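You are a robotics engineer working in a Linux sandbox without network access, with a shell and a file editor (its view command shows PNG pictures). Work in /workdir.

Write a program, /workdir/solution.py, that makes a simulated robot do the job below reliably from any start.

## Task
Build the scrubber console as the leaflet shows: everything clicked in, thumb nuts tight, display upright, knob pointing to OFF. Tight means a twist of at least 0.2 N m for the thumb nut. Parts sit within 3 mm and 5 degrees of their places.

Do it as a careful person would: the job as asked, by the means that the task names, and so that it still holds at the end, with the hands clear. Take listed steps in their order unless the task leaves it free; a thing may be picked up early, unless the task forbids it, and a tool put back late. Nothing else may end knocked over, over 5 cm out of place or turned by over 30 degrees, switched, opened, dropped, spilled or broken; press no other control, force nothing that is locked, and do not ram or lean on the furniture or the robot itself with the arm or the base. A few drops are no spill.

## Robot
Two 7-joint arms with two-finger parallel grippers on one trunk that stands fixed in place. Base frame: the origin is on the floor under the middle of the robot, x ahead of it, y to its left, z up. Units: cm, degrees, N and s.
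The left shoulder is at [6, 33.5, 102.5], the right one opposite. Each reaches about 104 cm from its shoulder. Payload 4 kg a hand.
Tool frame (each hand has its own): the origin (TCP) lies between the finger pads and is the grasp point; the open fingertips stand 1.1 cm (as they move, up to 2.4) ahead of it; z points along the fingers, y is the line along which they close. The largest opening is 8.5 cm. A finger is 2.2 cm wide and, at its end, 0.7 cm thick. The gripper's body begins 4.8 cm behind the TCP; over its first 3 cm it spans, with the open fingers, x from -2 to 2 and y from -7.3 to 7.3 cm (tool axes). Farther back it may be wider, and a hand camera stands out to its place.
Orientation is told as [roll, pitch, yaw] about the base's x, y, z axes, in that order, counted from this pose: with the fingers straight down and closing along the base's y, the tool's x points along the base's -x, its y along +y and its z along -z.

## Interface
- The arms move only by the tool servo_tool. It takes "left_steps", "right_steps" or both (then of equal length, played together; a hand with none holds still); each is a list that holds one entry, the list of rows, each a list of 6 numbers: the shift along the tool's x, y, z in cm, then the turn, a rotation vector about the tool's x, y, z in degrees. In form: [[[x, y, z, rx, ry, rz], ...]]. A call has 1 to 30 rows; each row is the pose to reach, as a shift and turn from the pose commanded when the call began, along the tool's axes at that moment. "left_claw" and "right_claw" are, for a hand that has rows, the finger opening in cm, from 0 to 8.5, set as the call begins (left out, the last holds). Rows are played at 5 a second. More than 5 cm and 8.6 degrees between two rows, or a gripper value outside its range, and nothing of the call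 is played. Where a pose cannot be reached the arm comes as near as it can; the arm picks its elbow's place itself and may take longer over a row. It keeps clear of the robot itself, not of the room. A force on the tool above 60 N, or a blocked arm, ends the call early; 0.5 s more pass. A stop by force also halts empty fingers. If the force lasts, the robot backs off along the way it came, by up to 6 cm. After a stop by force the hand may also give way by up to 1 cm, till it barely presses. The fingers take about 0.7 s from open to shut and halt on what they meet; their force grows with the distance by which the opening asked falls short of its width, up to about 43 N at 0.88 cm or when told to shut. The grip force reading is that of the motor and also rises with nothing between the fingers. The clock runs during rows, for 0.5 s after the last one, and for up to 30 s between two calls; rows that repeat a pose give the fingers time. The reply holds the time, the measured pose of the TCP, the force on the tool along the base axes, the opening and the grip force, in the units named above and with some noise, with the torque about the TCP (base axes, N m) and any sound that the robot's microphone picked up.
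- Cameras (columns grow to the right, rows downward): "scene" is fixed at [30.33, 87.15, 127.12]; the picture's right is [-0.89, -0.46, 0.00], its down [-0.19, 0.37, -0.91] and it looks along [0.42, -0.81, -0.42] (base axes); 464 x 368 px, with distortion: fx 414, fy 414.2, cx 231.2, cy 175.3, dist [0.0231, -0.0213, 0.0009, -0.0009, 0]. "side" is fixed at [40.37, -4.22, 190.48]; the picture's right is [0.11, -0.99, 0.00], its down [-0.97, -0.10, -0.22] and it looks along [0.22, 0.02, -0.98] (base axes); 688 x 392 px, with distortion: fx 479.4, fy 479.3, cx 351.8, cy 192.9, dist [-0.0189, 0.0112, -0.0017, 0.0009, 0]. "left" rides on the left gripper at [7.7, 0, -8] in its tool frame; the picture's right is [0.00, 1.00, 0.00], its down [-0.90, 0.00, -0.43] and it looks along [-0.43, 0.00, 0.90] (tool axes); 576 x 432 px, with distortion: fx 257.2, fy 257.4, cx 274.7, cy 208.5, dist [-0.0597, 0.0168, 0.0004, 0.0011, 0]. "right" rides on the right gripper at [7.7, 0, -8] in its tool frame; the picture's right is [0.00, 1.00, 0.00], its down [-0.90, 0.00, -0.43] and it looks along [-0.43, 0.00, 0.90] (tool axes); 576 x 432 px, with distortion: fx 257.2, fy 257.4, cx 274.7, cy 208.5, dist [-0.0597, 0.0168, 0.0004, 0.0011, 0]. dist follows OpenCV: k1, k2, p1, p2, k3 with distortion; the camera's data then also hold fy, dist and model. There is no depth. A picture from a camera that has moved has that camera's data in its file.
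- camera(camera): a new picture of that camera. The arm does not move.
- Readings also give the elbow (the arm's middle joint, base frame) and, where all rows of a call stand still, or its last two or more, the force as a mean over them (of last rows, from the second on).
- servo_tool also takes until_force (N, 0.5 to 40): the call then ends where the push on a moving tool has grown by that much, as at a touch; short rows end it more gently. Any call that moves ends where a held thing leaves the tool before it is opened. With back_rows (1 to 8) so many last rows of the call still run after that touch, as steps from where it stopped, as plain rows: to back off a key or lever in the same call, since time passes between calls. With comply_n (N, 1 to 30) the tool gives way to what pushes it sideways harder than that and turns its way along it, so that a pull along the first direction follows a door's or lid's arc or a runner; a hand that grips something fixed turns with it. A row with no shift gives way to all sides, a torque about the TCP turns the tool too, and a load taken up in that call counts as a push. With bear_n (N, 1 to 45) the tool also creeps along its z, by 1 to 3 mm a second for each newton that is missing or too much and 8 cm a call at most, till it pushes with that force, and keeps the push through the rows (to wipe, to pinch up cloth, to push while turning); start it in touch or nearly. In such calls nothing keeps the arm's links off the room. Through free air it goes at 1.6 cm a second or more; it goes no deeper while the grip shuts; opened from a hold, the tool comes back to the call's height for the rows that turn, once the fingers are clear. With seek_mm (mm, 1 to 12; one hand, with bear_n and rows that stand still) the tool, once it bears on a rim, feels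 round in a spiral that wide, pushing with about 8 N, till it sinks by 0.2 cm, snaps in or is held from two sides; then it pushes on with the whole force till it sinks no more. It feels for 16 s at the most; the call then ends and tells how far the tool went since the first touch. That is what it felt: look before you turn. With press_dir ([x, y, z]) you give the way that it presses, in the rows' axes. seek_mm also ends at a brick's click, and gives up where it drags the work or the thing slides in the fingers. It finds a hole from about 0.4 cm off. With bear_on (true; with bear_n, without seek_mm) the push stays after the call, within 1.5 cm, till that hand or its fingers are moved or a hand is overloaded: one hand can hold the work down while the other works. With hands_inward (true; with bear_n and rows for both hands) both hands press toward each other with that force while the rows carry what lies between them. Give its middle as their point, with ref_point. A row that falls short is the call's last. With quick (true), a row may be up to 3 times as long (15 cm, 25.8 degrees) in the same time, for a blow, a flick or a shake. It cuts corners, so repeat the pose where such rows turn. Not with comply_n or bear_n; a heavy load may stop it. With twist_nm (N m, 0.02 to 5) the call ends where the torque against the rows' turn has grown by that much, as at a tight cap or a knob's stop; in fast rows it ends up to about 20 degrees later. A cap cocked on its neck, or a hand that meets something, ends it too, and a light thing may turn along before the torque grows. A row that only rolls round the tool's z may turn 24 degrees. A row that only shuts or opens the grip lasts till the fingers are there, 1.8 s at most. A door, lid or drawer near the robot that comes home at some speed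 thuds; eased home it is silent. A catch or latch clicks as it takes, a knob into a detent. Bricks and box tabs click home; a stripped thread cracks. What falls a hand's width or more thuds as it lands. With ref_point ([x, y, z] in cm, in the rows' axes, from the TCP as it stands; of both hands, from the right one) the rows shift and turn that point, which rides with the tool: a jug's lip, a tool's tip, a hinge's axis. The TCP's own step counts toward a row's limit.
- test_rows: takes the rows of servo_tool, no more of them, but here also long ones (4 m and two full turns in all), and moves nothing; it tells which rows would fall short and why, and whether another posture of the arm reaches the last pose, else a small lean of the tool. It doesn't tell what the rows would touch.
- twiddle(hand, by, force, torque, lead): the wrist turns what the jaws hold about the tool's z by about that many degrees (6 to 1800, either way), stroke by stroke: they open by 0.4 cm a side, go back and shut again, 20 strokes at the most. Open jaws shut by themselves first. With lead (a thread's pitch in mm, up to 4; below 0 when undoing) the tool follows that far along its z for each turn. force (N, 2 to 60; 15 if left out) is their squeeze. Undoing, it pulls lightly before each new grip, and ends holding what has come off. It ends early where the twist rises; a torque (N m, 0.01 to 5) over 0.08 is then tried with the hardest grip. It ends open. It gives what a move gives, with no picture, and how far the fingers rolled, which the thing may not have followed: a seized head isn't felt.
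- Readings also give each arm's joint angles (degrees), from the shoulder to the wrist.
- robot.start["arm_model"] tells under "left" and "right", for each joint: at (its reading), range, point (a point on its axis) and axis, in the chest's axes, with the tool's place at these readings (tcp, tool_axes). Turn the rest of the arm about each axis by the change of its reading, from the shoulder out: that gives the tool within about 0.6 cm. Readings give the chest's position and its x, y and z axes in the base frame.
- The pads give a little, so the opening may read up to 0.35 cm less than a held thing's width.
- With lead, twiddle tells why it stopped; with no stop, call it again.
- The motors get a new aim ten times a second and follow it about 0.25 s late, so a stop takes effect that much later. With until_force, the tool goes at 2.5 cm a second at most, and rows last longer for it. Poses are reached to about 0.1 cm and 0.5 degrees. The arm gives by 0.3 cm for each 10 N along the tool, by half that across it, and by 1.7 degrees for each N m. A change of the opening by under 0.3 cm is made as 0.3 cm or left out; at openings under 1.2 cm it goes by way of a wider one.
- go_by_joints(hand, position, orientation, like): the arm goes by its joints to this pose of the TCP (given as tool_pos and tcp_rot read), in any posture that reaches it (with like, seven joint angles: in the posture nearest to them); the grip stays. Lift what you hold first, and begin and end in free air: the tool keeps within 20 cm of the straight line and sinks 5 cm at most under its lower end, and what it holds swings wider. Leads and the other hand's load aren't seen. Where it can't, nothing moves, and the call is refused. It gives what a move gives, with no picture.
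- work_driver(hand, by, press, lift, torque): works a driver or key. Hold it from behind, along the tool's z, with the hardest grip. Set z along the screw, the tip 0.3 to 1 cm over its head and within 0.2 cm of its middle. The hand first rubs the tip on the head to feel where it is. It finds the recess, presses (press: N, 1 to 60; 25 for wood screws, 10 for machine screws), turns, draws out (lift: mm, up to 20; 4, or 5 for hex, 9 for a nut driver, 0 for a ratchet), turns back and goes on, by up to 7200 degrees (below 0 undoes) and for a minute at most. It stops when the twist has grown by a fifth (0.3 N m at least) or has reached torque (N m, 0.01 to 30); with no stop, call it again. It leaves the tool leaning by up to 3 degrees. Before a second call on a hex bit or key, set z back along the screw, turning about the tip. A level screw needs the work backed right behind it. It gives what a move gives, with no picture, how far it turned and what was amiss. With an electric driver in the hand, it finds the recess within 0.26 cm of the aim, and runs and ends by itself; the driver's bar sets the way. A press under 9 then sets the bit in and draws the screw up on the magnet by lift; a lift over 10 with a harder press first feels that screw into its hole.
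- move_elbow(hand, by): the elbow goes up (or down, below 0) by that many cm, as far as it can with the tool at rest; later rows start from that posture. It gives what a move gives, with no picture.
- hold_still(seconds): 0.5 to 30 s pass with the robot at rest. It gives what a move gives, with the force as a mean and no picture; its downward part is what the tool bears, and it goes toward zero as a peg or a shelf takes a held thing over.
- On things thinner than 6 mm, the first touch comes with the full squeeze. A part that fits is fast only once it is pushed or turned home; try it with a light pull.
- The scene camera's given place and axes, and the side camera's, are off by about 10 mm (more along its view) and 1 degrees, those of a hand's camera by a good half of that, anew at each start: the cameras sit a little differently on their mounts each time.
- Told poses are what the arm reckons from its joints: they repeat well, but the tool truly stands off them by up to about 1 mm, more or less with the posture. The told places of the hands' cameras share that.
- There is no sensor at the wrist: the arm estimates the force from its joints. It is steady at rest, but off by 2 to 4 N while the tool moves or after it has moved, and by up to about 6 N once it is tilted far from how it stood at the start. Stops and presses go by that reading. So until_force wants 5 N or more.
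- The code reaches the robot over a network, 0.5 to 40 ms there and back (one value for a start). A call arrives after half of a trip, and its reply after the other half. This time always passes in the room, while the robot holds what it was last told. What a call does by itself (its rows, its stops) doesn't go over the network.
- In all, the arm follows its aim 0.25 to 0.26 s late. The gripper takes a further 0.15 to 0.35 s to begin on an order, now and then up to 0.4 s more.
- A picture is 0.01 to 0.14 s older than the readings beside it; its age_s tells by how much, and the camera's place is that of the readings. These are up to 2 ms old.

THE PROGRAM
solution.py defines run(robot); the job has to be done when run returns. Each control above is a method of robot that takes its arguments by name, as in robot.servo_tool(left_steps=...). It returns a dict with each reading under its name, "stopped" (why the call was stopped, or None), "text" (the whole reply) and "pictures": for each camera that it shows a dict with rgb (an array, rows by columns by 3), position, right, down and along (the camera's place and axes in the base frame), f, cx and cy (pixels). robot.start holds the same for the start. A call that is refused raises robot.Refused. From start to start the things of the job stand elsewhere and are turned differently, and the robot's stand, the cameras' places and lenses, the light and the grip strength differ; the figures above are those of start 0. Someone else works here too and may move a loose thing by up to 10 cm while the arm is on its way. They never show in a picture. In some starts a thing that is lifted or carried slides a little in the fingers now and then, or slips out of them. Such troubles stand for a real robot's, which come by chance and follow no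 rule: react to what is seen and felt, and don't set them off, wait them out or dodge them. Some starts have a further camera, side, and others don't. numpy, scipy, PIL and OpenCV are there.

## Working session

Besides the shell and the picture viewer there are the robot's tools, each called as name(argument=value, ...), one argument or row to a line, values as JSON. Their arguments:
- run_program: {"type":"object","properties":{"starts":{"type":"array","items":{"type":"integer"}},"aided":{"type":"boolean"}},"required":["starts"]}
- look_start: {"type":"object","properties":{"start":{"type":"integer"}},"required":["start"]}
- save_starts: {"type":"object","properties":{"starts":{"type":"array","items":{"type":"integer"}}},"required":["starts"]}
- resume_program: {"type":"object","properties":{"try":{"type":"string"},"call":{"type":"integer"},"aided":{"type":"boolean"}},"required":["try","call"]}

Start 0 reads:
clock: 0.0
left_tool_pos: [43.61, 14.56, 107.88]
left_tcp_rot: [0.0, -0.1, -0.1]
left_ft_force: [0.0, 0.0, 0.0]
left_moment: [0.0, 0.0, 0.0]
left_width: 8.51
left_finger_force: 0.0
left_joint angles: [3.4, 17.4, -31.3, 82.4, 9.0, 82.6, 145.3]
left_elbow: [18.33, 32.9, 142.69]
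right_tool_pos: [46.97, -27.34, 108.04]
right_tcp_rot: [0.1, -0.1, 0.0]
right_ft_force: [0.0, 0.0, 0.0]
right_moment: [0.0, 0.0, 0.0]
right_width: 8.51
right_finger_force: 0.1
right_joint angles: [-37.5, 31.1, -76.4, 82.3, 30.1, 89.6, 143.1]
right_elbow: [22.2, -46.7, 138.8]
chest position: [-0.02, -0.01, 102.47]
chest axes: [[1.0, -0.0004, 0.0], [0.0004, 1.0, 0.0], [0.0, 0.0, 1.0]]
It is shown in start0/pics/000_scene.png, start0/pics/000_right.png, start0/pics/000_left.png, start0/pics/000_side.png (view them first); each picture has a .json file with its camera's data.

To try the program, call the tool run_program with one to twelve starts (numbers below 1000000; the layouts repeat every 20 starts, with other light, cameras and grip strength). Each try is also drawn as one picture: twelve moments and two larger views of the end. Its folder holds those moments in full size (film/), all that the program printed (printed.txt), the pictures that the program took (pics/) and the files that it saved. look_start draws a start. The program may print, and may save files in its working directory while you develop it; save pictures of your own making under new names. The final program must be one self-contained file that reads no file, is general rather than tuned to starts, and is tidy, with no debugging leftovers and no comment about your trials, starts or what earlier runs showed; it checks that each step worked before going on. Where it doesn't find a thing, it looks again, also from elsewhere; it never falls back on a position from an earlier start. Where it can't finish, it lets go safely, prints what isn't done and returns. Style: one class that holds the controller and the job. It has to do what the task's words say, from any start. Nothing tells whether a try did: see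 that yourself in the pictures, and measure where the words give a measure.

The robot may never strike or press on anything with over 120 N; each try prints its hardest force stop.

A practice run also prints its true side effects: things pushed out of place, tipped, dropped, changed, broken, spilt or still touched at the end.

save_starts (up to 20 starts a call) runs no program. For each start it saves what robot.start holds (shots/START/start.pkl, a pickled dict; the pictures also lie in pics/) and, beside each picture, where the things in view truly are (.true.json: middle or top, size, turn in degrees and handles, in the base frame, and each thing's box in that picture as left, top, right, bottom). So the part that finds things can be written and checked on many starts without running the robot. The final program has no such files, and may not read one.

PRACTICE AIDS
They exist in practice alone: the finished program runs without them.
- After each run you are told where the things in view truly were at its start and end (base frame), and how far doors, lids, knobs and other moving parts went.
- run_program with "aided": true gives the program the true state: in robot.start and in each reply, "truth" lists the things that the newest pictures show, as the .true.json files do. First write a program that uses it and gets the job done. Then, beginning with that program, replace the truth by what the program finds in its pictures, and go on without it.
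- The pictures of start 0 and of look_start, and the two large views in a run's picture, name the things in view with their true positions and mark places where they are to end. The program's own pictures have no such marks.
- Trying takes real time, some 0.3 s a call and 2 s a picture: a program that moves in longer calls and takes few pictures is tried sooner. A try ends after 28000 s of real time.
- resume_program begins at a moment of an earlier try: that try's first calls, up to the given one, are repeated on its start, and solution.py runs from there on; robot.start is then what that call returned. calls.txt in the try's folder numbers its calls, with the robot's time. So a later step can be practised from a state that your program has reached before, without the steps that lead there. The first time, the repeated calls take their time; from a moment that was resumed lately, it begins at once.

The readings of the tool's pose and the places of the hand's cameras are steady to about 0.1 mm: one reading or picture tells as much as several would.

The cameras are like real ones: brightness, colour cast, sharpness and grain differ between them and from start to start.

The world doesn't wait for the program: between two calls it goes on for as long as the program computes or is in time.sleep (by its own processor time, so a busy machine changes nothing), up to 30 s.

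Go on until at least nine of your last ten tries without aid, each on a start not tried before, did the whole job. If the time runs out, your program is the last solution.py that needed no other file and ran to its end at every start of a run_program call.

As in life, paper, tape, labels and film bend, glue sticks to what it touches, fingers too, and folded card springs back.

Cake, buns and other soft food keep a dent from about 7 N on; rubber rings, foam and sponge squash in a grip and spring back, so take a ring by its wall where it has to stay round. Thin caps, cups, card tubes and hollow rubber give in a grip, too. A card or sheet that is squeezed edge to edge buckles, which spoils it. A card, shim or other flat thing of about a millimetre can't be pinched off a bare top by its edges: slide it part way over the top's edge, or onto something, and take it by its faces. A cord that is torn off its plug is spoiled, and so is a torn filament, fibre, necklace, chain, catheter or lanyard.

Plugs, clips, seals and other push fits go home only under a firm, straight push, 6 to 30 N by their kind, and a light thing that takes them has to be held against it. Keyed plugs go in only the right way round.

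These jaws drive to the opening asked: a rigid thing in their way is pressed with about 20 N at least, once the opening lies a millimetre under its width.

```bash
cd /workdir; ls -laR . | head -60; cat start0/pics/*.json; nproc; free -g; python3 -V
```

```text
.:
total 16
drwxr-xr-x  4 agent agent 4096 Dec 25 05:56 .
drwxr-xr-x 22 root  root  4096 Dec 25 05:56 ..
drwxr-xr-x  2 agent agent 4096 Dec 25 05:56 pics
drwxr-xr-x  3 agent agent 4096 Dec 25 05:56 start0

./pics:
total 8
drwxr-xr-x 2 agent agent 4096 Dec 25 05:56 .
drwxr-xr-x 4 agent agent 4096 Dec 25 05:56 ..

./start0:
total 12
drwxr-xr-x 3 agent agent 4096 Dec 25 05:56 .
drwxr-xr-x 4 agent agent 4096 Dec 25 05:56 ..
drwxr-xr-x 2 agent agent 4096 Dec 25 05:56 pics

./start0/pics:
total 1316
drwxr-xr-x 2 agent agent   4096 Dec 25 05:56 .
drwxr-xr-x 3 agent agent   4096 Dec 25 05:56 ..
-rw-r--r-- 1 agent agent    270 Jan  1  1970 000_left.json
-rw-r--r-- 1 agent agent 323426 Jan  1  1970 000_left.png
-rw-r--r-- 1 agent agent    269 Jan  1  1970 000_right.json
-rw-r--r-- 1 agent agent 320043 Jan  1  1970 000_right.png
-rw-r--r-- 1 agent agent    276 Jan  1  1970 000_scene.json
-rw-r--r-- 1 agent agent 296197 Jan  1  1970 000_scene.png
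-rw-r--r-- 1 agent agent    274 Jan  1  1970 000_side.json
-rw-r--r-- 1 agent agent 376624 Jan  1  1970 000_side.png
{"position": [35.88, 14.58, 115.83], "right": [0.002, 1.0, 0.0012], "down": [0.9017, -0.0024, 0.4321], "along": [0.4321, 0.0002, -0.9017], "f": 257.2, "cx": 274.7, "cy": 208.5, "fy": 257.4, "dist": [-0.0597, 0.0168, 0.0004, 0.0011, 0], "model": "radial", "age_s": 0.016}{"position": [39.3, -27.3, 116.05], "right": [0.0009, 1.0, 0.0026], "down": [0.9019, -0.0019, 0.4319], "along": [0.4319, 0.002, -0.9019], "f": 257.2, "cx": 274.7, "cy": 208.5, "fy": 257.4, "dist": [-0.0597, 0.0168, 0.0004, 0.0011, 0], "model": "radial", "age_s": 0.042}{"position": [30.33, 87.15, 127.12], "right": [-0.8888, -0.4582, 0.0], "down": [-0.1923, 0.3729, -0.9077], "along": [0.4159, -0.8068, -0.4196], "f": 414.0, "cx": 231.2, "cy": 175.3, "fy": 414.2, "dist": [0.0231, -0.0213, 0.0009, -0.0009, 0], "model": "radial", "age_s": 0.018}{"position": [40.37, -4.22, 190.48], "right": [0.1076, -0.9942, 0.0], "down": [-0.9697, -0.105, -0.2204], "along": [0.2191, 0.0237, -0.9754], "f": 479.4, "cx": 351.8, "cy": 192.9, "fy": 479.3, "dist": [-0.0189, 0.0112, -0.0017, 0.0009, 0], "model": "radial", "age_s": 0.045}2
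               total        used        free      shared  buff/cache   available
Mem:               3           0           3           0           0           3
Swap:              0           0           0
Python 3.13.15
```

View /workdir/start0/pics/000_scene.png

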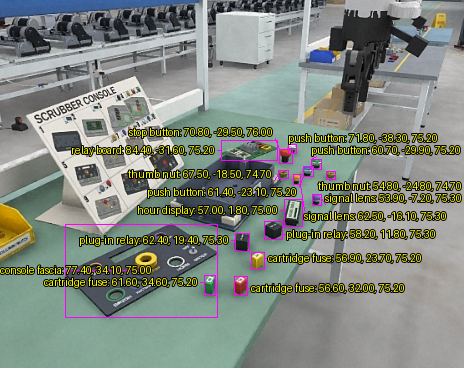

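View /workdir/start0/pics/000_right.png

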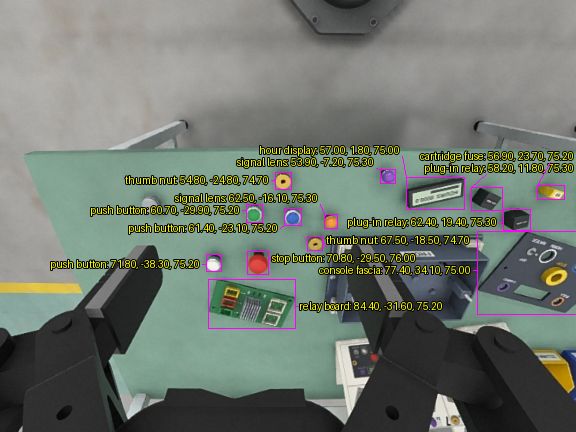

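View /workdir/start0/pics/000_left.png

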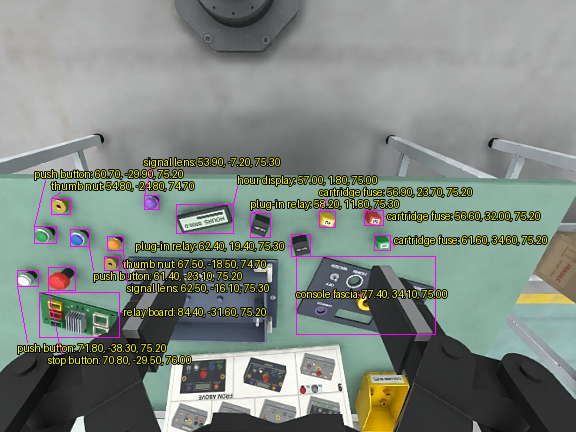

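View /workdir/start0/pics/000_side.png

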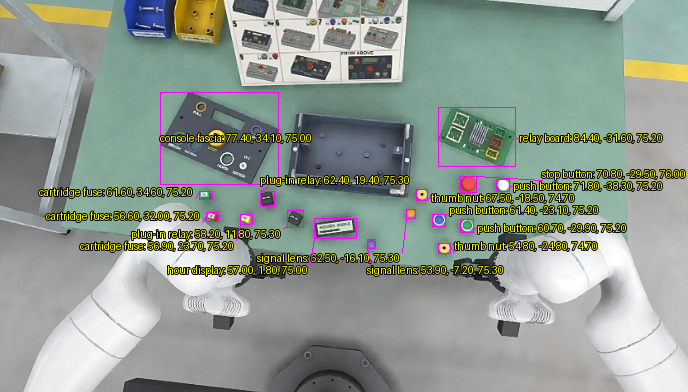

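save_starts(
  starts=[0,1,2,3,4,5,6,7,8,9,10,11,12,13,14,15,16,17,18,19],
)

```text
shots/0: start.pkl, pics/000_scene.true.json, pics/000_right.true.json, pics/000_left.true.json, pics/000_side.true.json
shots/1: start.pkl, pics/000_scene.true.json, pics/000_right.true.json, pics/000_left.true.json, pics/000_side.true.json
shots/2: start.pkl, pics/000_scene.true.json, pics/000_right.true.json, pics/000_left.true.json, pics/000_side.true.json
shots/3: start.pkl, pics/000_scene.true.json, pics/000_right.true.json, pics/000_left.true.json, pics/000_side.true.json
shots/4: start.pkl, pics/000_scene.true.json, pics/000_right.true.json, pics/000_left.true.json, pics/000_side.true.json
shots/5: start.pkl, pics/000_scene.true.json, pics/000_right.true.json, pics/000_left.true.json, pics/000_side.true.json
shots/6: start.pkl, pics/000_scene.true.json, pics/000_right.true.json, pics/000_left.true.json, pics/000_side.true.json
shots/7: start.pkl, pics/000_scene.true.json, pics/000_right.true.json, pics/000_left.true.json, pics/000_side.true.json
shots/8: start.pkl, pics/000_scene.true.json, pics/000_right.true.json, pics/000_left.true.json, pics/000_side.true.json
shots/9: start.pkl, pics/000_scene.true.json, pics/000_right.true.json, pics/000_left.true.json, pics/000_side.true.json
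shots/10: start.pkl, pics/000_scene.true.json, pics/000_right.true.json, pics/000_left.true.json, pics/000_side.true.json
shots/11: start.pkl, pics/000_scene.true.json, pics/000_right.true.json, pics/000_left.true.json, pics/000_side.true.json
shots/12: start.pkl, pics/000_scene.true.json, pics/000_right.true.json, pics/000_left.true.json, pics/000_side.true.json
shots/13: start.pkl, pics/000_scene.true.json, pics/000_right.true.json, pics/000_left.true.json, pics/000_side.true.json
shots/14: start.pkl, pics/000_scene.true.json, pics/000_right.true.json, pics/000_left.true.json, pics/000_side.true.json
shots/15: start.pkl, pics/000_scene.true.json, pics/000_right.true.json, pics/000_left.true.json, pics/000_side.true.json
shots/16: start.pkl, pics/000_scene.true.json, pics/000_right.true.json, pics/000_left.true.json, pics/000_side.true.json
shots/17: start.pkl, pics/000_scene.true.json, pics/000_right.true.json, pics/000_left.true.json, pics/000_side.true.json
shots/18: start.pkl, pics/000_scene.true.json, pics/000_right.true.json, pics/000_left.true.json, pics/000_side.true.json
shots/19: start.pkl, pics/000_scene.true.json, pics/000_right.true.json, pics/000_left.true.json, pics/000_side.true.json
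```

look_start(
  start=1,
)

```text
clock: 0.0
left_tool_pos: [51.18, 18.23, 102.33]
left_tcp_rot: [0.0, 0.0, 0.0]
left_ft_force: [0.0, 0.0, 0.0]
left_moment: [0.0, 0.0, 0.0]
left_width: 8.52
left_finger_force: 0.1
left_joint angles: [-10.6, 31.5, -48.5, 79.1, 23.4, 79.8, 142.3]
left_elbow: [27.1, 37.7, 138.61]
right_tool_pos: [41.52, -19.72, 110.09]
right_tcp_rot: [0.0, 0.0, -0.1]
right_ft_force: [0.0, 0.0, 0.0]
right_moment: [0.0, 0.0, 0.0]
right_width: 8.52
right_finger_force: 0.1
right_joint angles: [-29.3, 21.6, -71.8, 84.9, 20.5, 88.1, 138.1]
right_elbow: [18.52, -41.2, 141.79]
chest position: [0.0, -0.0, 102.48]
chest axes: [[1.0, -0.0004, 0.0], [0.0004, 1.0, 0.0], [0.0, 0.0, 1.0]]
pictures: runs/002_start1/pics/000_scene.png, runs/002_start1/pics/000_right.png, runs/002_start1/pics/000_left.png, runs/002_start1/pics/000_side.png
```

```bash
cd /workdir; ls -R shots/0; cat shots/0/pics/000_side.true.json; echo; python3 -c "
import pickle
d=pickle.load(open('shots/0/start.pkl','rb'))
for k,v in d.items():
    if k!='pictures': print(k,':',v)
for k,v in d['pictures'].items():
    print(k,{a:(b if a!='rgb' else b.shape) for a,b in v.items()})
"; pip list 2>/dev/null
```

```text
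shots/0:
pics
start.pkl

shots/0/pics:
000_left.json
000_left.png
000_left.true.json
000_right.json
000_right.png
000_right.true.json
000_scene.json
000_scene.png
000_scene.true.json
000_side.json
000_side.png
000_side.true.json
{"time_s": 0.0, "things": [{"name": "relay board", "centre": [84.4, -31.6, 75.2], "size": [17.6, 10.0, 2.5], "yaw": -108.0, "tilt": 0, "foot_top_z": [74.0, 76.5], "box": [438, 107, 515, 166]}, {"name": "console fascia", "centre": [77.4, 34.1, 75.0], "size": [26.0, 16.0, 2.0], "yaw": -108.0, "tilt": 0, "foot_top_z": [74.0, 76.0], "box": [160, 92, 278, 184]}, {"name": "plug-in relay", "centre": [58.2, 11.8, 75.3], "size": [2.8, 2.8, 2.6], "yaw": -110.0, "tilt": 0, "foot_top_z": [74.0, 76.6], "box": [287, 210, 303, 227]}, {"name": "plug-in relay", "centre": [62.4, 19.4, 75.3], "size": [2.8, 2.8, 2.6], "yaw": -74.0, "tilt": 0, "foot_top_z": [74.0, 76.6], "box": [260, 191, 274, 206]}, {"name": "cartridge fuse", "centre": [61.6, 34.6, 75.2], "size": [2.2, 1.5, 2.5], "yaw": -82.0, "tilt": 0, "foot_top_z": [74.0, 76.5], "box": [199, 191, 212, 199]}, {"name": "cartridge fuse", "centre": [56.6, 32.0, 75.2], "size": [2.2, 1.5, 2.5], "yaw": -100.0, "tilt": 0, "foot_top_z": [74.0, 76.5], "box": [206, 212, 218, 221]}, {"name": "cartridge fuse", "centre": [56.9, 23.7, 75.2], "size": [2.2, 1.5, 2.5], "yaw": -105.0, "tilt": 0, "foot_top_z": [74.0, 76.5], "box": [240, 214, 252, 224]}, {"name": "thumb nut", "centre": [67.5, -18.5, 74.7], "size": [2.7, 2.7, 1.5], "yaw": -119.0, "tilt": 0, "foot_top_z": [74.0, 75.5], "box": [416, 189, 427, 200]}, {"name": "thumb nut", "centre": [54.8, -24.8, 74.7], "size": [2.7, 2.7, 1.5], "yaw": -101.0, "tilt": 0, "foot_top_z": [74.0, 75.5], "box": [438, 243, 450, 253]}, {"name": "push button", "centre": [60.7, -29.9, 75.2], "size":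 [2.9, 2.9, 2.5], "yaw": -128.0, "tilt": 0, "foot_top_z": [74.0, 76.5], "box": [460, 219, 473, 232]}, {"name": "push button", "centre": [61.4, -23.1, 75.2], "size": [2.9, 2.9, 2.5], "yaw": -99.0, "tilt": 0, "foot_top_z": [74.0, 76.5], "box": [432, 214, 445, 226]}, {"name": "push button", "centre": [71.8, -38.3, 75.2], "size": [2.9, 2.9, 2.5], "yaw": -51.0, "tilt": 0, "foot_top_z": [74.0, 76.5], "box": [496, 179, 509, 191]}, {"name": "signal lens", "centre": [62.5, -16.1, 75.3], "size": [2.1, 2.1, 2.7], "yaw": -98.0, "tilt": 0, "foot_top_z": [74.0, 76.7], "box": [406, 209, 415, 218]}, {"name": "signal lens", "centre": [53.9, -7.2, 75.3], "size": [2.1, 2.1, 2.7], "yaw": -64.0, "tilt": 0, "foot_top_z": [74.0, 76.7], "box": [367, 239, 375, 248]}, {"name": "stop button", "centre": [70.8, -29.5, 76.0], "size": [3.8, 3.8, 4.1], "yaw": -82.0, "tilt": 0, "foot_top_z": [74.0, 78.1], "box": [460, 176, 476, 192]}, {"name": "hour display", "centre": [57.0, 1.8, 75.0], "size": [9.6, 3.4, 2.0], "yaw": -76.0, "tilt": 0, "foot_top_z": [74.0, 76.0], "box": [314, 218, 356, 238]}]}
stopped : None
text : clock: 0.0
left_tool_pos: [43.61, 14.56, 107.88]
left_tcp_rot: [0.0, -0.1, -0.1]
left_ft_force: [0.0, 0.0, 0.0]
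left_moment: [0.0, 0.0, 0.0]
left_width: 8.51
left_finger_force: 0.0
left_joint angles: [3.4, 17.4, -31.3, 82.4, 9.0, 82.6, 145.3]
left_elbow: [18.33, 32.9, 142.69]
right_tool_pos: [46.97, -27.34, 108.04]
right_tcp_rot: [0.1, -0.1, 0.0]
right_ft_force: [0.0, 0.0, 0.0]
right_moment: [0.0, 0.0, 0.0]
right_width: 8.51
right_finger_force: 0.1
right_joint angles: [-37.5, 31.1, -76.4, 82.3, 30.1, 89.6, 143.1]
right_elbow: [22.2, -46.7, 138.8]
chest position: [-0.02, -0.01, 102.47]
chest axes: [[1.0, -0.0004, 0.0], [0.0004, 1.0, 0.0], [0.0, 0.0, 1.0]]
clock : 0.0
left_tool_pos : [43.61, 14.56, 107.88]
left_tcp_rot : [0.0, -0.1, -0.1]
left_ft_force : [0.0, 0.0, 0.0]
left_moment : [0.0, 0.0, 0.0]
left_width : 8.51
left_finger_force : 0.0
left_joint angles : [3.4, 17.4, -31.3, 82.4, 9.0, 82.6, 145.3]
left_elbow : [18.33, 32.9, 142.69]
right_tool_pos : [46.97, -27.34, 108.04]
right_tcp_rot : [0.1, -0.1, 0.0]
right_ft_force : [0.0, 0.0, 0.0]
right_moment : [0.0, 0.0, 0.0]
right_width : 8.51
right_finger_force : 0.1
right_joint angles : [-37.5, 31.1, -76.4, 82.3, 30.1, 89.6, 143.1]
right_elbow : [22.2, -46.7, 138.8]
chest position : [-0.02, -0.01, 102.47]
chest axes : [[1.0, -0.0004, 0.0], [0.0004, 1.0, 0.0], [0.0, 0.0, 1.0]]
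arm_model : {'left': {'at': [3.39, 17.43, -31.35, 82.39, 9.04, 82.62, 145.33], 'range': [[-175.0, 175.0], [-126.0, 126.0], [-175.0, 175.0], [2.0, 145.0], [-175.0, 175.0], [-117.0, 117.0], [-175.0, 175.0]], 'point': [[6.0, 33.0, -12.84], [6.03, 33.54, 0.0], [12.36, 33.8, 20.07], [18.3, 32.9, 40.24], [34.95, 20.61, 37.69], [43.58, 14.61, 36.34], [43.59, 14.58, 19.6]], 'axis': [[0.0, 0.0, -1.0], [0.0591, 0.9983, 0.0], [0.299, -0.0177, 0.9541], [0.5459, 0.8232, -0.1558], [0.8154, -0.5648, -0.1272], [0.5694, 0.822, -0.0001], [0.001, -0.0008, -1.0]], 'slides': [False, False, False, False, False, False, False], 'tcp': [43.6, 14.57, 5.39], 'tool_axes': [[-1.0, 0.0006, -0.001], [0.0006, 1.0, -0.0008], [0.001, -0.0008, -1.0]]}, 'right': {'at': [-37.5, 31.07, -76.42, 82.3, 30.1, 89.62, 143.1], 'range': [[-175.0, 175.0], [-126.0, 126.0], [-175.0, 175.0], [2.0, 145.0], [-175.0, 175.0], [-117.0, 117.0], [-175.0, 175.0]], 'point': [[6.0, -33.0, -12.84], [5.67, -33.43, 0.0], [13.9, -40.54, 18.02], [22.18, -46.71, 36.36], [38.52, -33.75, 36.57], [46.97, -27.37, 36.51], [46.98, -27.34, 19.76]], 'axis': [[0.0, 0.0, 1.0], [0.6088, 0.7933, 0.0], [-0.4094, 0.3142, -0.8565], [-0.5175, 0.6932, 0.5017], [-0.7994, -0.6007, 0.0054], [-0.6007, 0.7994, 0.0002], [-0.0009, -0.0009, 1.0]], 'slides': [False, False, False, False, False, False, False], 'tcp': [46.99, -27.33, 5.56], 'tool_axes': [[-1.0, -0.0005, -0.0009], [-0.0005, 1.0, 0.0009], [0.0009, 0.0009, -1.0]]}}
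scene {'position': array([ 30.33,  87.15, 127.12]), 'right': array([-0.8888, -0.4582,  0.    ]), 'down': array([-0.1923,  0.3729, -0.9077]), 'along': array([ 0.4159, -0.8068, -0.4196]), 'f': 414.0, 'cx': 231.2, 'cy': 175.3, 'fy': 414.2, 'dist': array([ 0.0231, -0.0213,  0.0009, -0.0009,  0.    ]), 'model': 'radial', 'age_s': 0.018, 'rgb': (368, 464, 3)}
right {'position': array([ 39.3 , -27.3 , 116.05]), 'right': array([9.0e-04, 1.0e+00, 2.6e-03]), 'down': array([ 0.9019, -0.0019,  0.4319]), 'along': array([ 0.4319,  0.002 , -0.9019]), 'f': 257.2, 'cx': 274.7, 'cy': 208.5, 'fy': 257.4, 'dist': array([-0.0597,  0.0168,  0.0004,  0.0011,  0.    ]), 'model': 'radial', 'age_s': 0.042, 'rgb': (432, 576, 3)}
left {'position': array([ 35.88,  14.58, 115.83]), 'right': array([0.002 , 1.    , 0.0012]), 'down': array([ 0.9017, -0.0024,  0.4321]), 'along': array([ 4.321e-01,  2.000e-04, -9.017e-01]), 'f': 257.2, 'cx': 274.7, 'cy': 208.5, 'fy': 257.4, 'dist': array([-0.0597,  0.0168,  0.0004,  0.0011,  0.    ]), 'model': 'radial', 'age_s': 0.016, 'rgb': (432, 576, 3)}
side {'position': array([ 40.37,  -4.22, 190.48]), 'right': array([ 0.1076, -0.9942,  0.    ]), 'down': array([-0.9697, -0.105 , -0.2204]), 'along': array([ 0.2191,  0.0237, -0.9754]), 'f': 479.4, 'cx': 351.8, 'cy': 192.9, 'fy': 479.3, 'dist': array([-0.0189,  0.0112, -0.0017,  0.0009,  0.    ]), 'model': 'radial', 'age_s': 0.045, 'rgb': (392, 688, 3)}
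```

View /workdir/runs/002_start1/pics/000_side.png

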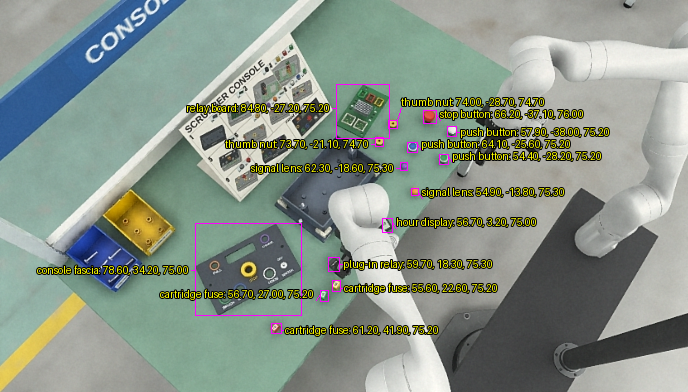

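View /workdir/runs/002_start1/pics/000_scene.png

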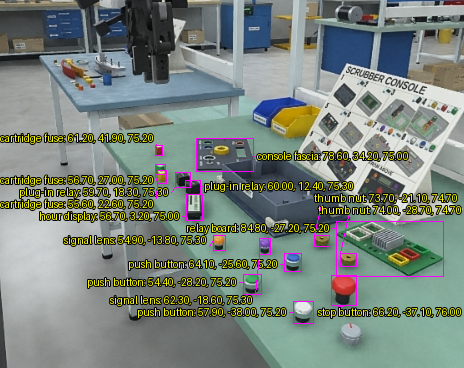

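```bash
cd /workdir; mkdir -p v; python3 -c "
import cv2,numpy as np
for n in ['side','scene','left','right']:
    im=cv2.imread(f'shots/0/pics/000_{n}.png')
    cv2.imwrite(f'v/s0_{n}.png',cv2.resize(im,None,fx=2.5,fy=2.5,interpolation=cv2.INTER_CUBIC))
"; for i in $(seq 0 19); do ls shots/$i/pics | grep -c side; done | tr '\n' ' '; python3 -c "
import json
for s in range(20):
    names={}
    import glob
    for f in glob.glob(f'shots/{s}/pics/*.true.json'):
        for t in json.load(open(f))['things']:
            names[(t['name'],tuple(t['centre']))]=t
    print(s,len(names))
    for k,t in sorted(names.items()):
        print('   ',t['name'],t['centre'],t['yaw'], t['size'] if s==0 else '')
" | head -150; python3 -c "import numpy,scipy,cv2,PIL;print(numpy.__version__,scipy.__version__,cv2.__version__,PIL.__version__)"
```

```text
3 3 3 3 3 3 3 3 3 3 3 3 3 3 3 3 3 3 3 3 0 16
    cartridge fuse [56.6, 32.0, 75.2] -100.0 [2.2, 1.5, 2.5]
    cartridge fuse [56.9, 23.7, 75.2] -105.0 [2.2, 1.5, 2.5]
    cartridge fuse [61.6, 34.6, 75.2] -82.0 [2.2, 1.5, 2.5]
    console fascia [77.4, 34.1, 75.0] -108.0 [26.0, 16.0, 2.0]
    hour display [57.0, 1.8, 75.0] -76.0 [9.6, 3.4, 2.0]
    plug-in relay [58.2, 11.8, 75.3] -110.0 [2.8, 2.8, 2.6]
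    plug-in relay [62.4, 19.4, 75.3] -74.0 [2.8, 2.8, 2.6]
    push button [60.7, -29.9, 75.2] -128.0 [2.9, 2.9, 2.5]
    push button [61.4, -23.1, 75.2] -99.0 [2.9, 2.9, 2.5]
    push button [71.8, -38.3, 75.2] -51.0 [2.9, 2.9, 2.5]
    relay board [84.4, -31.6, 75.2] -108.0 [17.6, 10.0, 2.5]
    signal lens [53.9, -7.2, 75.3] -64.0 [2.1, 2.1, 2.7]
    signal lens [62.5, -16.1, 75.3] -98.0 [2.1, 2.1, 2.7]
    stop button [70.8, -29.5, 76.0] -82.0 [3.8, 3.8, 4.1]
    thumb nut [54.8, -24.8, 74.7] -101.0 [2.7, 2.7, 1.5]
    thumb nut [67.5, -18.5, 74.7] -119.0 [2.7, 2.7, 1.5]
1 16
    cartridge fuse [55.6, 22.6, 75.2] -83.0 
    cartridge fuse [56.7, 27.0, 75.2] -74.0 
    cartridge fuse [61.2, 41.9, 75.2] -92.0 
    console fascia [78.6, 34.2, 75.0] -112.0 
    hour display [56.7, 3.2, 75.0] -112.0 
    plug-in relay [59.7, 18.3, 75.3] -96.0 
    plug-in relay [60.0, 12.4, 75.3] -81.0 
    push button [54.4, -28.2, 75.2] -121.0 
    push button [57.9, -38.0, 75.2] -65.0 
    push button [64.1, -25.6, 75.2] -107.0 
    relay board [84.8, -27.2, 75.2] -82.0 
    signal lens [54.9, -13.8, 75.3] -65.0 
    signal lens [62.3, -18.6, 75.3] -99.0 
    stop button [66.2, -37.1, 76.0] -94.0 
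    thumb nut [73.7, -21.1, 74.7] -102.0 
    thumb nut [74.0, -28.7, 74.7] -85.0 
2 16
    cartridge fuse [54.7, 25.7, 75.2] -95.0 
    cartridge fuse [55.3, 30.3, 75.2] -64.0 
    cartridge fuse [55.4, 20.6, 75.2] -61.0 
    console fascia [72.9, 35.6, 75.0] -91.0 
    hour display [60.3, 1.6, 75.0] -68.0 
    plug-in relay [54.0, 8.3, 75.3] -91.0 
    plug-in relay [59.2, 14.0, 75.3] -102.0 
    push button [54.7, -23.8, 75.2] -124.0 
    push button [60.9, -37.0, 75.2] -66.0 
    push button [63.0, -22.9, 75.2] -58.0 
    relay board [88.0, -31.3, 75.2] -65.0 
    signal lens [55.9, -14.8, 75.3] -111.0 
    signal lens [63.4, -10.9, 75.3] -98.0 
    stop button [74.6, -39.6, 76.0] -70.0 
    thumb nut [65.2, -28.2, 74.7] -61.0 
    thumb nut [75.2, -24.6, 74.7] -92.0 
3 16
    cartridge fuse [55.6, 27.0, 75.2] -55.0 
    cartridge fuse [63.1, 30.7, 75.2] -99.0 
    cartridge fuse [65.5, 44.5, 75.2] -122.0 
    console fascia [80.9, 33.8, 75.0] -103.0 
    hour display [60.2, -0.3, 75.0] -92.0 
    plug-in relay [60.2, 11.2, 75.3] -96.0 
    plug-in relay [62.0, 18.6, 75.3] -96.0 
    push button [53.4, -14.6, 75.2] -84.0 
    push button [54.2, -21.8, 75.2] -68.0 
    push button [60.6, -35.6, 75.2] -121.0 
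    relay board [82.8, -29.7, 75.2] -79.0 
    signal lens [52.7, -2.8, 75.3] -87.0 
    signal lens [60.1, -17.0, 75.3] -64.0 
    stop button [70.4, -42.4, 76.0] -109.0 
    thumb nut [65.7, -22.2, 74.7] -56.0 
    thumb nut [67.0, -29.9, 74.7] -68.0 
4 16
    cartridge fuse [55.4, 31.5, 75.2] -49.0 
    cartridge fuse [56.0, 27.4, 75.2] -103.0 
    cartridge fuse [60.2, 30.8, 75.2] -93.0 
    console fascia [75.3, 36.1, 75.0] -92.0 
    hour display [57.3, 3.4, 75.0] -58.0 
    plug-in relay [57.9, 18.2, 75.3] -105.0 
    plug-in relay [59.0, 12.3, 75.3] -106.0 
    push button [60.9, -30.8, 75.2] -96.0 
    push button [63.1, -25.0, 75.2] -92.0 
    push button [71.2, -33.6, 75.2] -100.0 
    relay board [84.0, -29.9, 75.2] -75.0 
    signal lens [55.0, -15.5, 75.3] -117.0 
    signal lens [56.5, -4.4, 75.3] -89.0 
    stop button [68.5, -41.6, 76.0] -78.0 
    thumb nut [66.0, -19.1, 74.7] -58.0 
    thumb nut [67.7, -27.8, 74.7] -82.0 
5 16
    cartridge fuse [61.5, 24.7, 75.2] -122.0 
    cartridge fuse [61.9, 34.6, 75.2] -100.0 
    cartridge fuse [62.9, 30.4, 75.2] -91.0 
    console fascia [76.9, 32.4, 75.0] -104.0 
    hour display [57.5, 1.2, 75.0] -95.0 
    plug-in relay [55.6, 18.1, 75.3] -100.0 
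    plug-in relay [60.7, 12.9, 75.3] -79.0 
    push button [54.5, -33.8, 75.2] -123.0 
    push button [55.0, -25.7, 75.2] -86.0 
    push button [61.3, -26.2, 75.2] -58.0 
    relay board [82.1, -33.7, 75.2] -110.0 
    signal lens [56.6, -16.2, 75.3] -85.0 
    signal lens [59.6, -7.7, 75.3] -114.0 
    stop button [69.2, -38.5, 76.0] -58.0 
    thumb nut [69.3, -19.2, 74.7] -110.0 
    thumb nut [71.4, -25.2, 74.7] -80.0 
6 16
    cartridge fuse [58.4, 39.3, 75.2] -90.0 
    cartridge fuse [59.1, 32.4, 75.2] -69.0 
    cartridge fuse [63.4, 16.0, 75.2] -82.0 
    console fascia [73.1, 33.8, 75.0] -87.0 
    hour display [60.6, -1.9, 75.0] -82.0 
    plug-in relay [56.1, 20.6, 75.3] -105.0 
    plug-in relay [57.8, 9.8, 75.3] -88.0 
    push button [55.4, -37.5, 75.2] -88.0 
    push button [57.1, -30.8, 75.2] -76.0 
    push button [58.7, -25.1, 75.2] -87.0 
    relay board [82.1, -29.3, 75.2] -125.0 
    signal lens [55.1, -4.1, 75.3] -94.0 
    signal lens [61.6, -17.0, 75.3] -91.0 
    stop button [66.3, -38.1, 76.0] -88.0 
    thumb nut [64.9, -31.0, 74.7] -96.0 
    thumb nut [65.7, -21.5, 74.7] -81.0 
7 16
    cartridge fuse [53.5, 35.6, 75.2] -81.0 
    cartridge fuse [55.3, 18.1, 75.2] -90.0 
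    cartridge fuse [62.1, 29.9, 75.2] -96.0 
    console fascia [74.9, 33.1, 75.0] -86.0 
    hour display [56.4, 1.6, 75.0] -94.0 
    plug-in relay [60.2, 10.3, 75.3] -97.0 
    plug-in relay [61.9, 20.7, 75.3] -95.0 
    push button [60.8, -27.7, 75.2] -115.0 
    push button [63.6, -36.7, 75.2] -54.0 
    push button [66.2, -30.4, 75.2] -89.0 
    relay board [82.9, -29.4, 75.2] -102.0 
    signal lens [55.6, -8.3, 75.3] -88.0 
    signal lens [61.8, -1.1, 75.3] -108.0 
    stop button [70.8, -40.1, 76.0] -118.0 
    thumb nut [67.4, -18.9, 74.7] -100.0 
    thumb nut [72.9, -27.5, 74.7] -87.0 
8 16
    cartridge fuse [59.9, 32.6, 75.2] -56.0 
    cartridge fuse [64.1, 29.2, 75.2] -106.0 
    cartridge fuse [64.2, 22.8, 75.2] -56.0 
    console fascia [79.1, 34.5, 75.0] -71.0 
    hour display [59.8, 2.8, 75.0] -104.0 
    plug-in relay [54.6, 14.7, 75.3] -86.0 
    plug-in relay [59.9, 13.4, 75.3] -85.0 
    push button [54.8, -19.0, 75.2] -118.0 
    push button [58.6, -36.5, 75.2] -75.0 
    push button [60.3, -29.3, 75.2] -65.0 
    relay board [81.3, -31.8, 75.2] -104.0 
    signal lens [57.0, -8.9, 75.3] -85.0 
    signal lens [70.2, -20.8, 75.3] -75.0 
2.3.5 1.16.1 4.12.0 12.3.0Exception ignored on flushing sys.stdout:
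BrokenPipeError: [Errno 32] Broken pipe
```

View /workdir/v/s0_side.png

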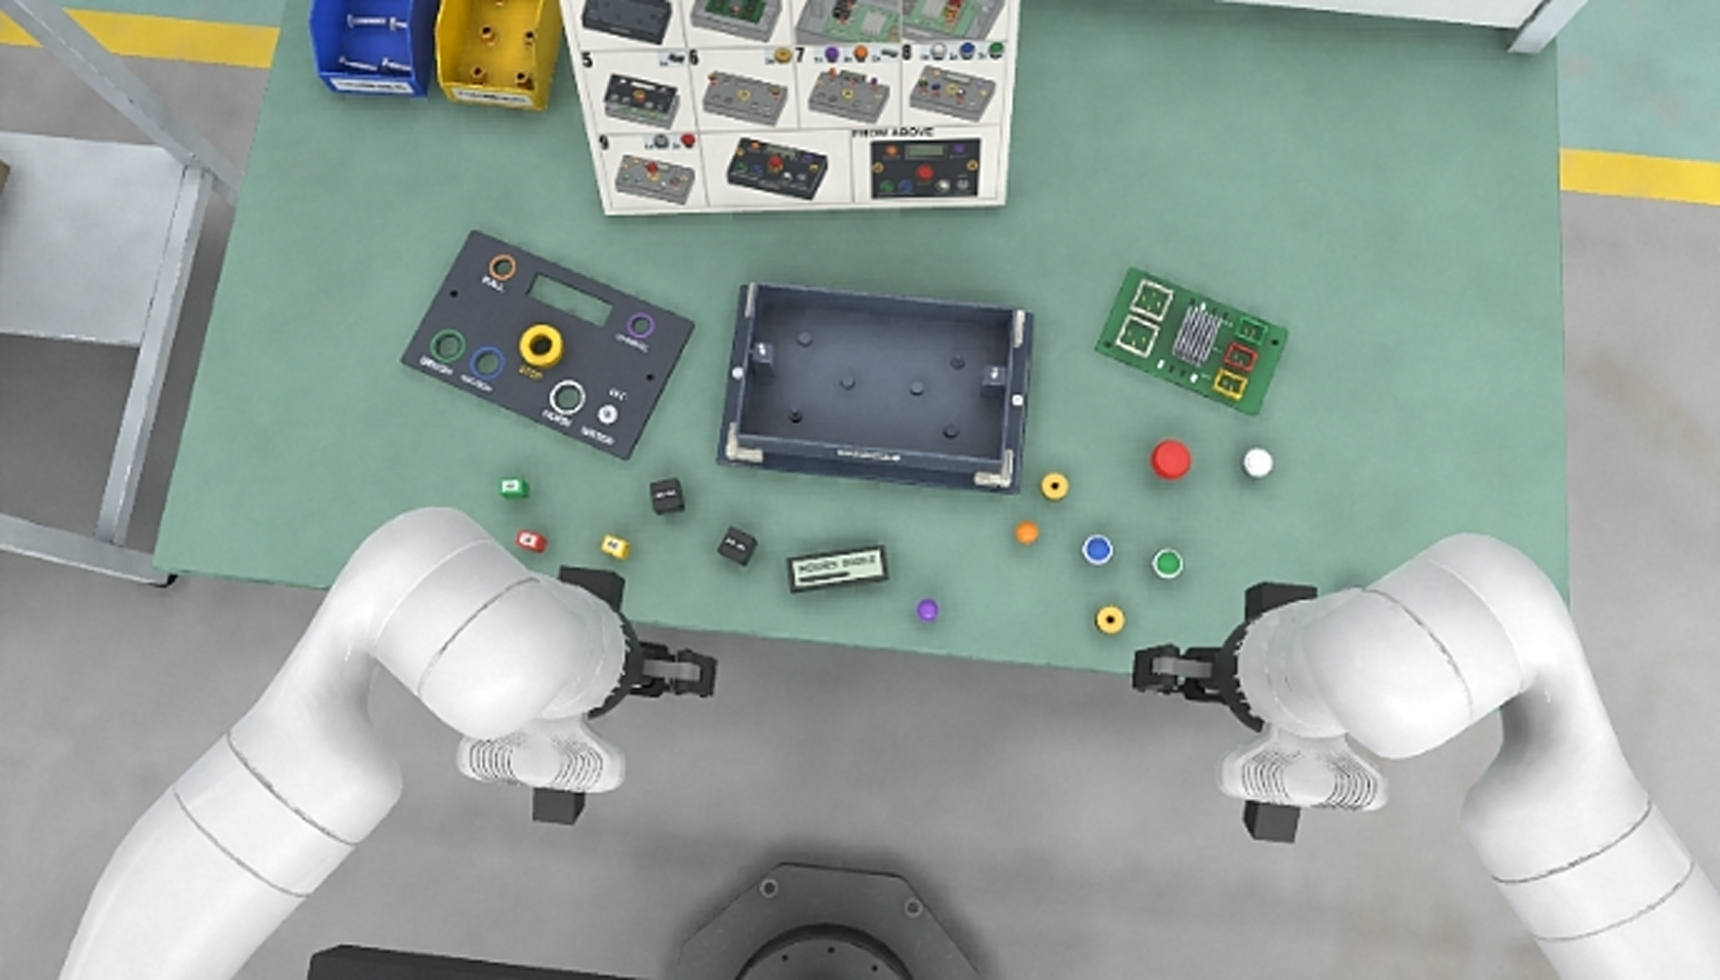

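```bash
cd /workdir; cat > dev.py <<'EOF'
import numpy as np, cv2, json, pickle, glob
def load(path):
    d=json.load(open(path.replace('.png','.json')))
    for k in ['position','right','down','along','dist']: d[k]=np.array(d[k],float)
    d['rgb']=cv2.imread(path)[:,:,::-1].copy()
    return d
def KR(p):
    K=np.array([[p['f'],0,p['cx']],[0,p['fy'],p['cy']],[0,0,1.]])
    R=np.array([p['right'],p['down'],p['along']]); u,s,vt=np.linalg.svd(R); R=u@vt
    return K,R
def proj(p,X):
    K,R=KR(p); X=np.asarray(X,float).reshape(-1,3)
    c=(X-p['position'])@R.T
    x=c[:,0]/c[:,2]; y=c[:,1]/c[:,2]; r2=x*x+y*y; k1,k2,p1,p2,k3=p['dist']
    f=1+k1*r2+k2*r2*r2+k3*r2**3
    xd=x*f+2*p1*x*y+p2*(r2+2*x*x); yd=y*f+p1*(r2+2*y*y)+2*p2*x*y
    return np.c_[K[0,0]*xd+K[0,2],K[1,1]*yd+K[1,2]]
def ray(p,uv):
    K,R=KR(p); n=cv2.undistortPoints(np.asarray(uv,float).reshape(-1,1,2),K,p['dist']).reshape(-1,2)
    return np.c_[n,np.ones(len(n))]@R
def onz(p,uv,z):
    d=ray(p,uv); t=(z-p['position'][2])/d[:,2]; return p['position']+d*t[:,None]
EOF
python3 -c "
from dev import *
p=load('shots/0/pics/000_side.png')
print(onz(p,np.array([[605,213],[1003,205],[718,462],[1020,492],[1033,312],[742,283],[737,372],[1017,400],[155,567],[1565,700],[440,100],[320,95]])/2.5,74))
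p=load('shots/0/pics/000_scene.png')
print(onz(p,[[89,225],[185,165]],74))
p=load('shots/0/pics/000_right.png')
print(onz(p,[[149,205]],76))
"
python3 - <<'EOF'
import cv2,numpy as np
ims=[cv2.imread(f'/workdir/shots/{s}/pics/000_side.png') for s in range(20)]
print([i.shape for i in ims])
ims=[cv2.resize(i,(688,392)) for i in ims]
cv2.imwrite('/workdir/v/m1.png',np.vstack([np.hstack(ims[i:i+3]) for i in range(2,11,3)]))
EOF
```

```text
[[ 92.26289893  30.43377279  74.        ]
 [ 97.64032445 -11.076799    74.        ]
 [ 66.8585126   14.90417881  74.        ]
 [ 67.04842032 -15.38802632  74.        ]
 [ 86.09470673 -15.16078041  74.        ]
 [ 86.03188463  15.05004824  74.        ]
 [ 76.41033451  14.27179879  74.        ]
 [ 76.51509485 -14.30246102  74.        ]
 [ 50.22707281  68.82873565  74.        ]
 [ 52.20792799 -69.20207377  74.        ]
 [103.37785092  50.26695987  74.        ]
 [102.59961671  63.34369865  74.        ]]
[[100.45637439  26.23847859  74.        ]
 [ 99.8823693  -15.20213701  74.        ]]
[[ 57.75371671 -49.07496013  76.        ]]
[(392, 688, 3), (392, 688, 3), (392, 688, 3), (392, 688, 3), (392, 688, 3), (392, 688, 3), (392, 688, 3), (392, 688, 3), (392, 688, 3), (392, 688, 3), (392, 688, 3), (392, 688, 3), (392, 688, 3), (392, 688, 3), (392, 688, 3), (392, 688, 3), (392, 688, 3), (392, 688, 3), (392, 688, 3), (392, 688, 3)]
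```

View /workdir/v/m1.png

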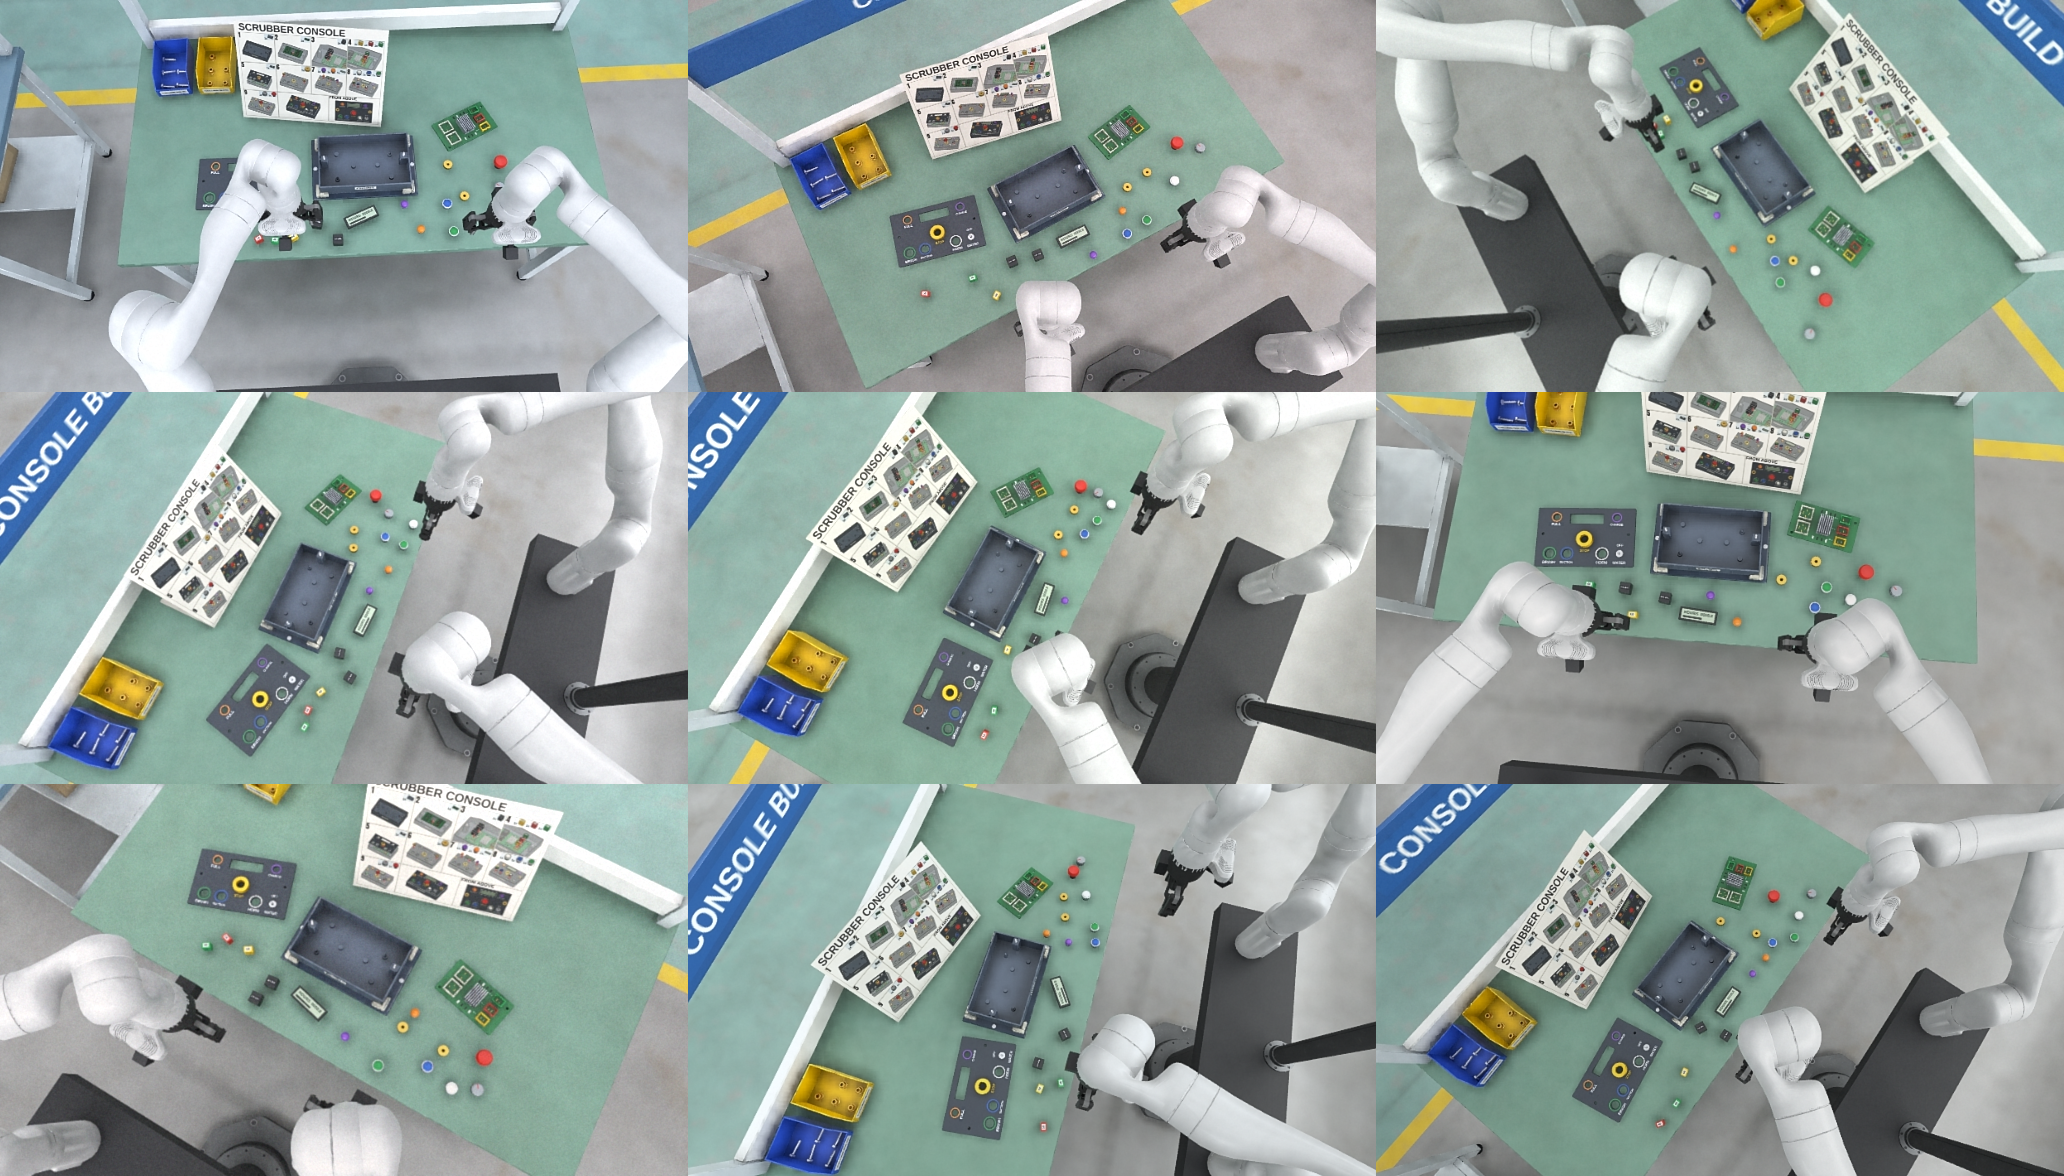

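```bash
cd /workdir; cat > base.py <<'EOF'
import numpy as np, cv2
from scipy.spatial.transform import Rotation as Rot
R0 = np.diag([-1., 1., -1.])
def rpy(r, p, y):
    return Rot.from_euler('xyz', [r, p, y], degrees=True).as_matrix() @ R0
class Base:
    def __init__(self, robot):
        self.robot = robot
        self.last = robot.start
        self.cmd = {h: self.pose(h) for h in ('left', 'right')}
    def pose(self, h):
        return np.array(self.last[h + '_tool_pos'], float), rpy(*self.last[h + '_tcp_rot'])
    def rows(self, h, p, R, step=4.0, turn=8.0):
        p0, Ra = self.cmd[h]
        d = Ra.T @ (np.asarray(p, float) - p0)
        w = Rot.from_matrix(Ra.T @ R).as_rotvec(degrees=True)
        n = max(1, int(np.ceil(max(np.linalg.norm(d) / step, np.linalg.norm(w) / turn))))
        return [list(np.r_[d, w] * (i + 1) / n) for i in range(n)]
    def move(self, h, p, R=None, claw=None, step=4.0, turn=8.0, hold=0, **kw):
        R = self.cmd[h][1] if R is None else R
        rows = self.rows(h, p, R, step, turn)
        if len(rows) + hold > 30:
            p0, Ra = self.cmd[h]; m = np.array(rows[len(rows) // 2])
            self.move(h, p0 + Ra @ m[:3], Ra @ Rot.from_rotvec(m[3:], degrees=True).as_matrix(), claw, step, turn, **kw)
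            return self.move(h, p, R, claw, step, turn, hold, **kw)
        rows += [rows[-1]] * hold
        a = {h + '_steps': [[[float(v) for v in r] for r in rows]]}
        if claw is not None: a[h + '_claw'] = float(claw)
        self.last = self.robot.servo_tool(**a, **kw)
        if self.last['stopped'] or kw:
            self.cmd[h] = self.pose(h)
        else:
            self.cmd[h] = (np.array(p, float), R)
            e = np.linalg.norm(self.pose(h)[0] - p)
            if e > 0.5: print('short', h, p, self.pose(h)[0]); self.cmd[h] = self.pose(h)
        return self.last
    def shot(self, h):
        self.last = self.robot.camera(camera=h)
        return self.last['pictures'][h]
EOF
cat > ex1.py <<'EOF'
def run(robot):
    b = Base(robot)
    r = b.move('left', [62, 12, 105], rpy(0, -25, 0))
    print(r['text'], r['pictures'].keys())
    b.shot('left'); print(b.last['text'])
    for y in (22, 10, -2):
        b.move('left', [86, y, 96], rpy(0, -25, 0)); b.shot('left')
    for y in (-2, 10, 22):
        b.move('left', [86, y, 88], rpy(0, -25, 0)); b.shot('left')
    b.move('left', [75, 30, 95], rpy(0, 0, 0))
    b.move('left', [76, 34, 88], rpy(0, 0, 0)); b.shot('left')
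    b.move('left', [76, 0, 92], rpy(0, 0, 0)); b.shot('left')
    b.move('left', [58, 25, 85], rpy(0, 0, 0)); b.shot('left')
    b.move('left', [58, 8, 85], rpy(0, 0, 0)); b.shot('left')
    b.move('left', [50, 30, 100], rpy(0, 0, 0))
    b.move('right', [83, -31, 84], rpy(0, 0, 0)); b.shot('right')
    b.move('right', [62, -24, 85], rpy(0, 0, 0)); b.shot('right')
    b.move('right', [62, -44, 85], rpy(0, 0, 0)); b.shot('right')
EOF
cat base.py ex1.py > solution.py
```

```text
(no output)
```

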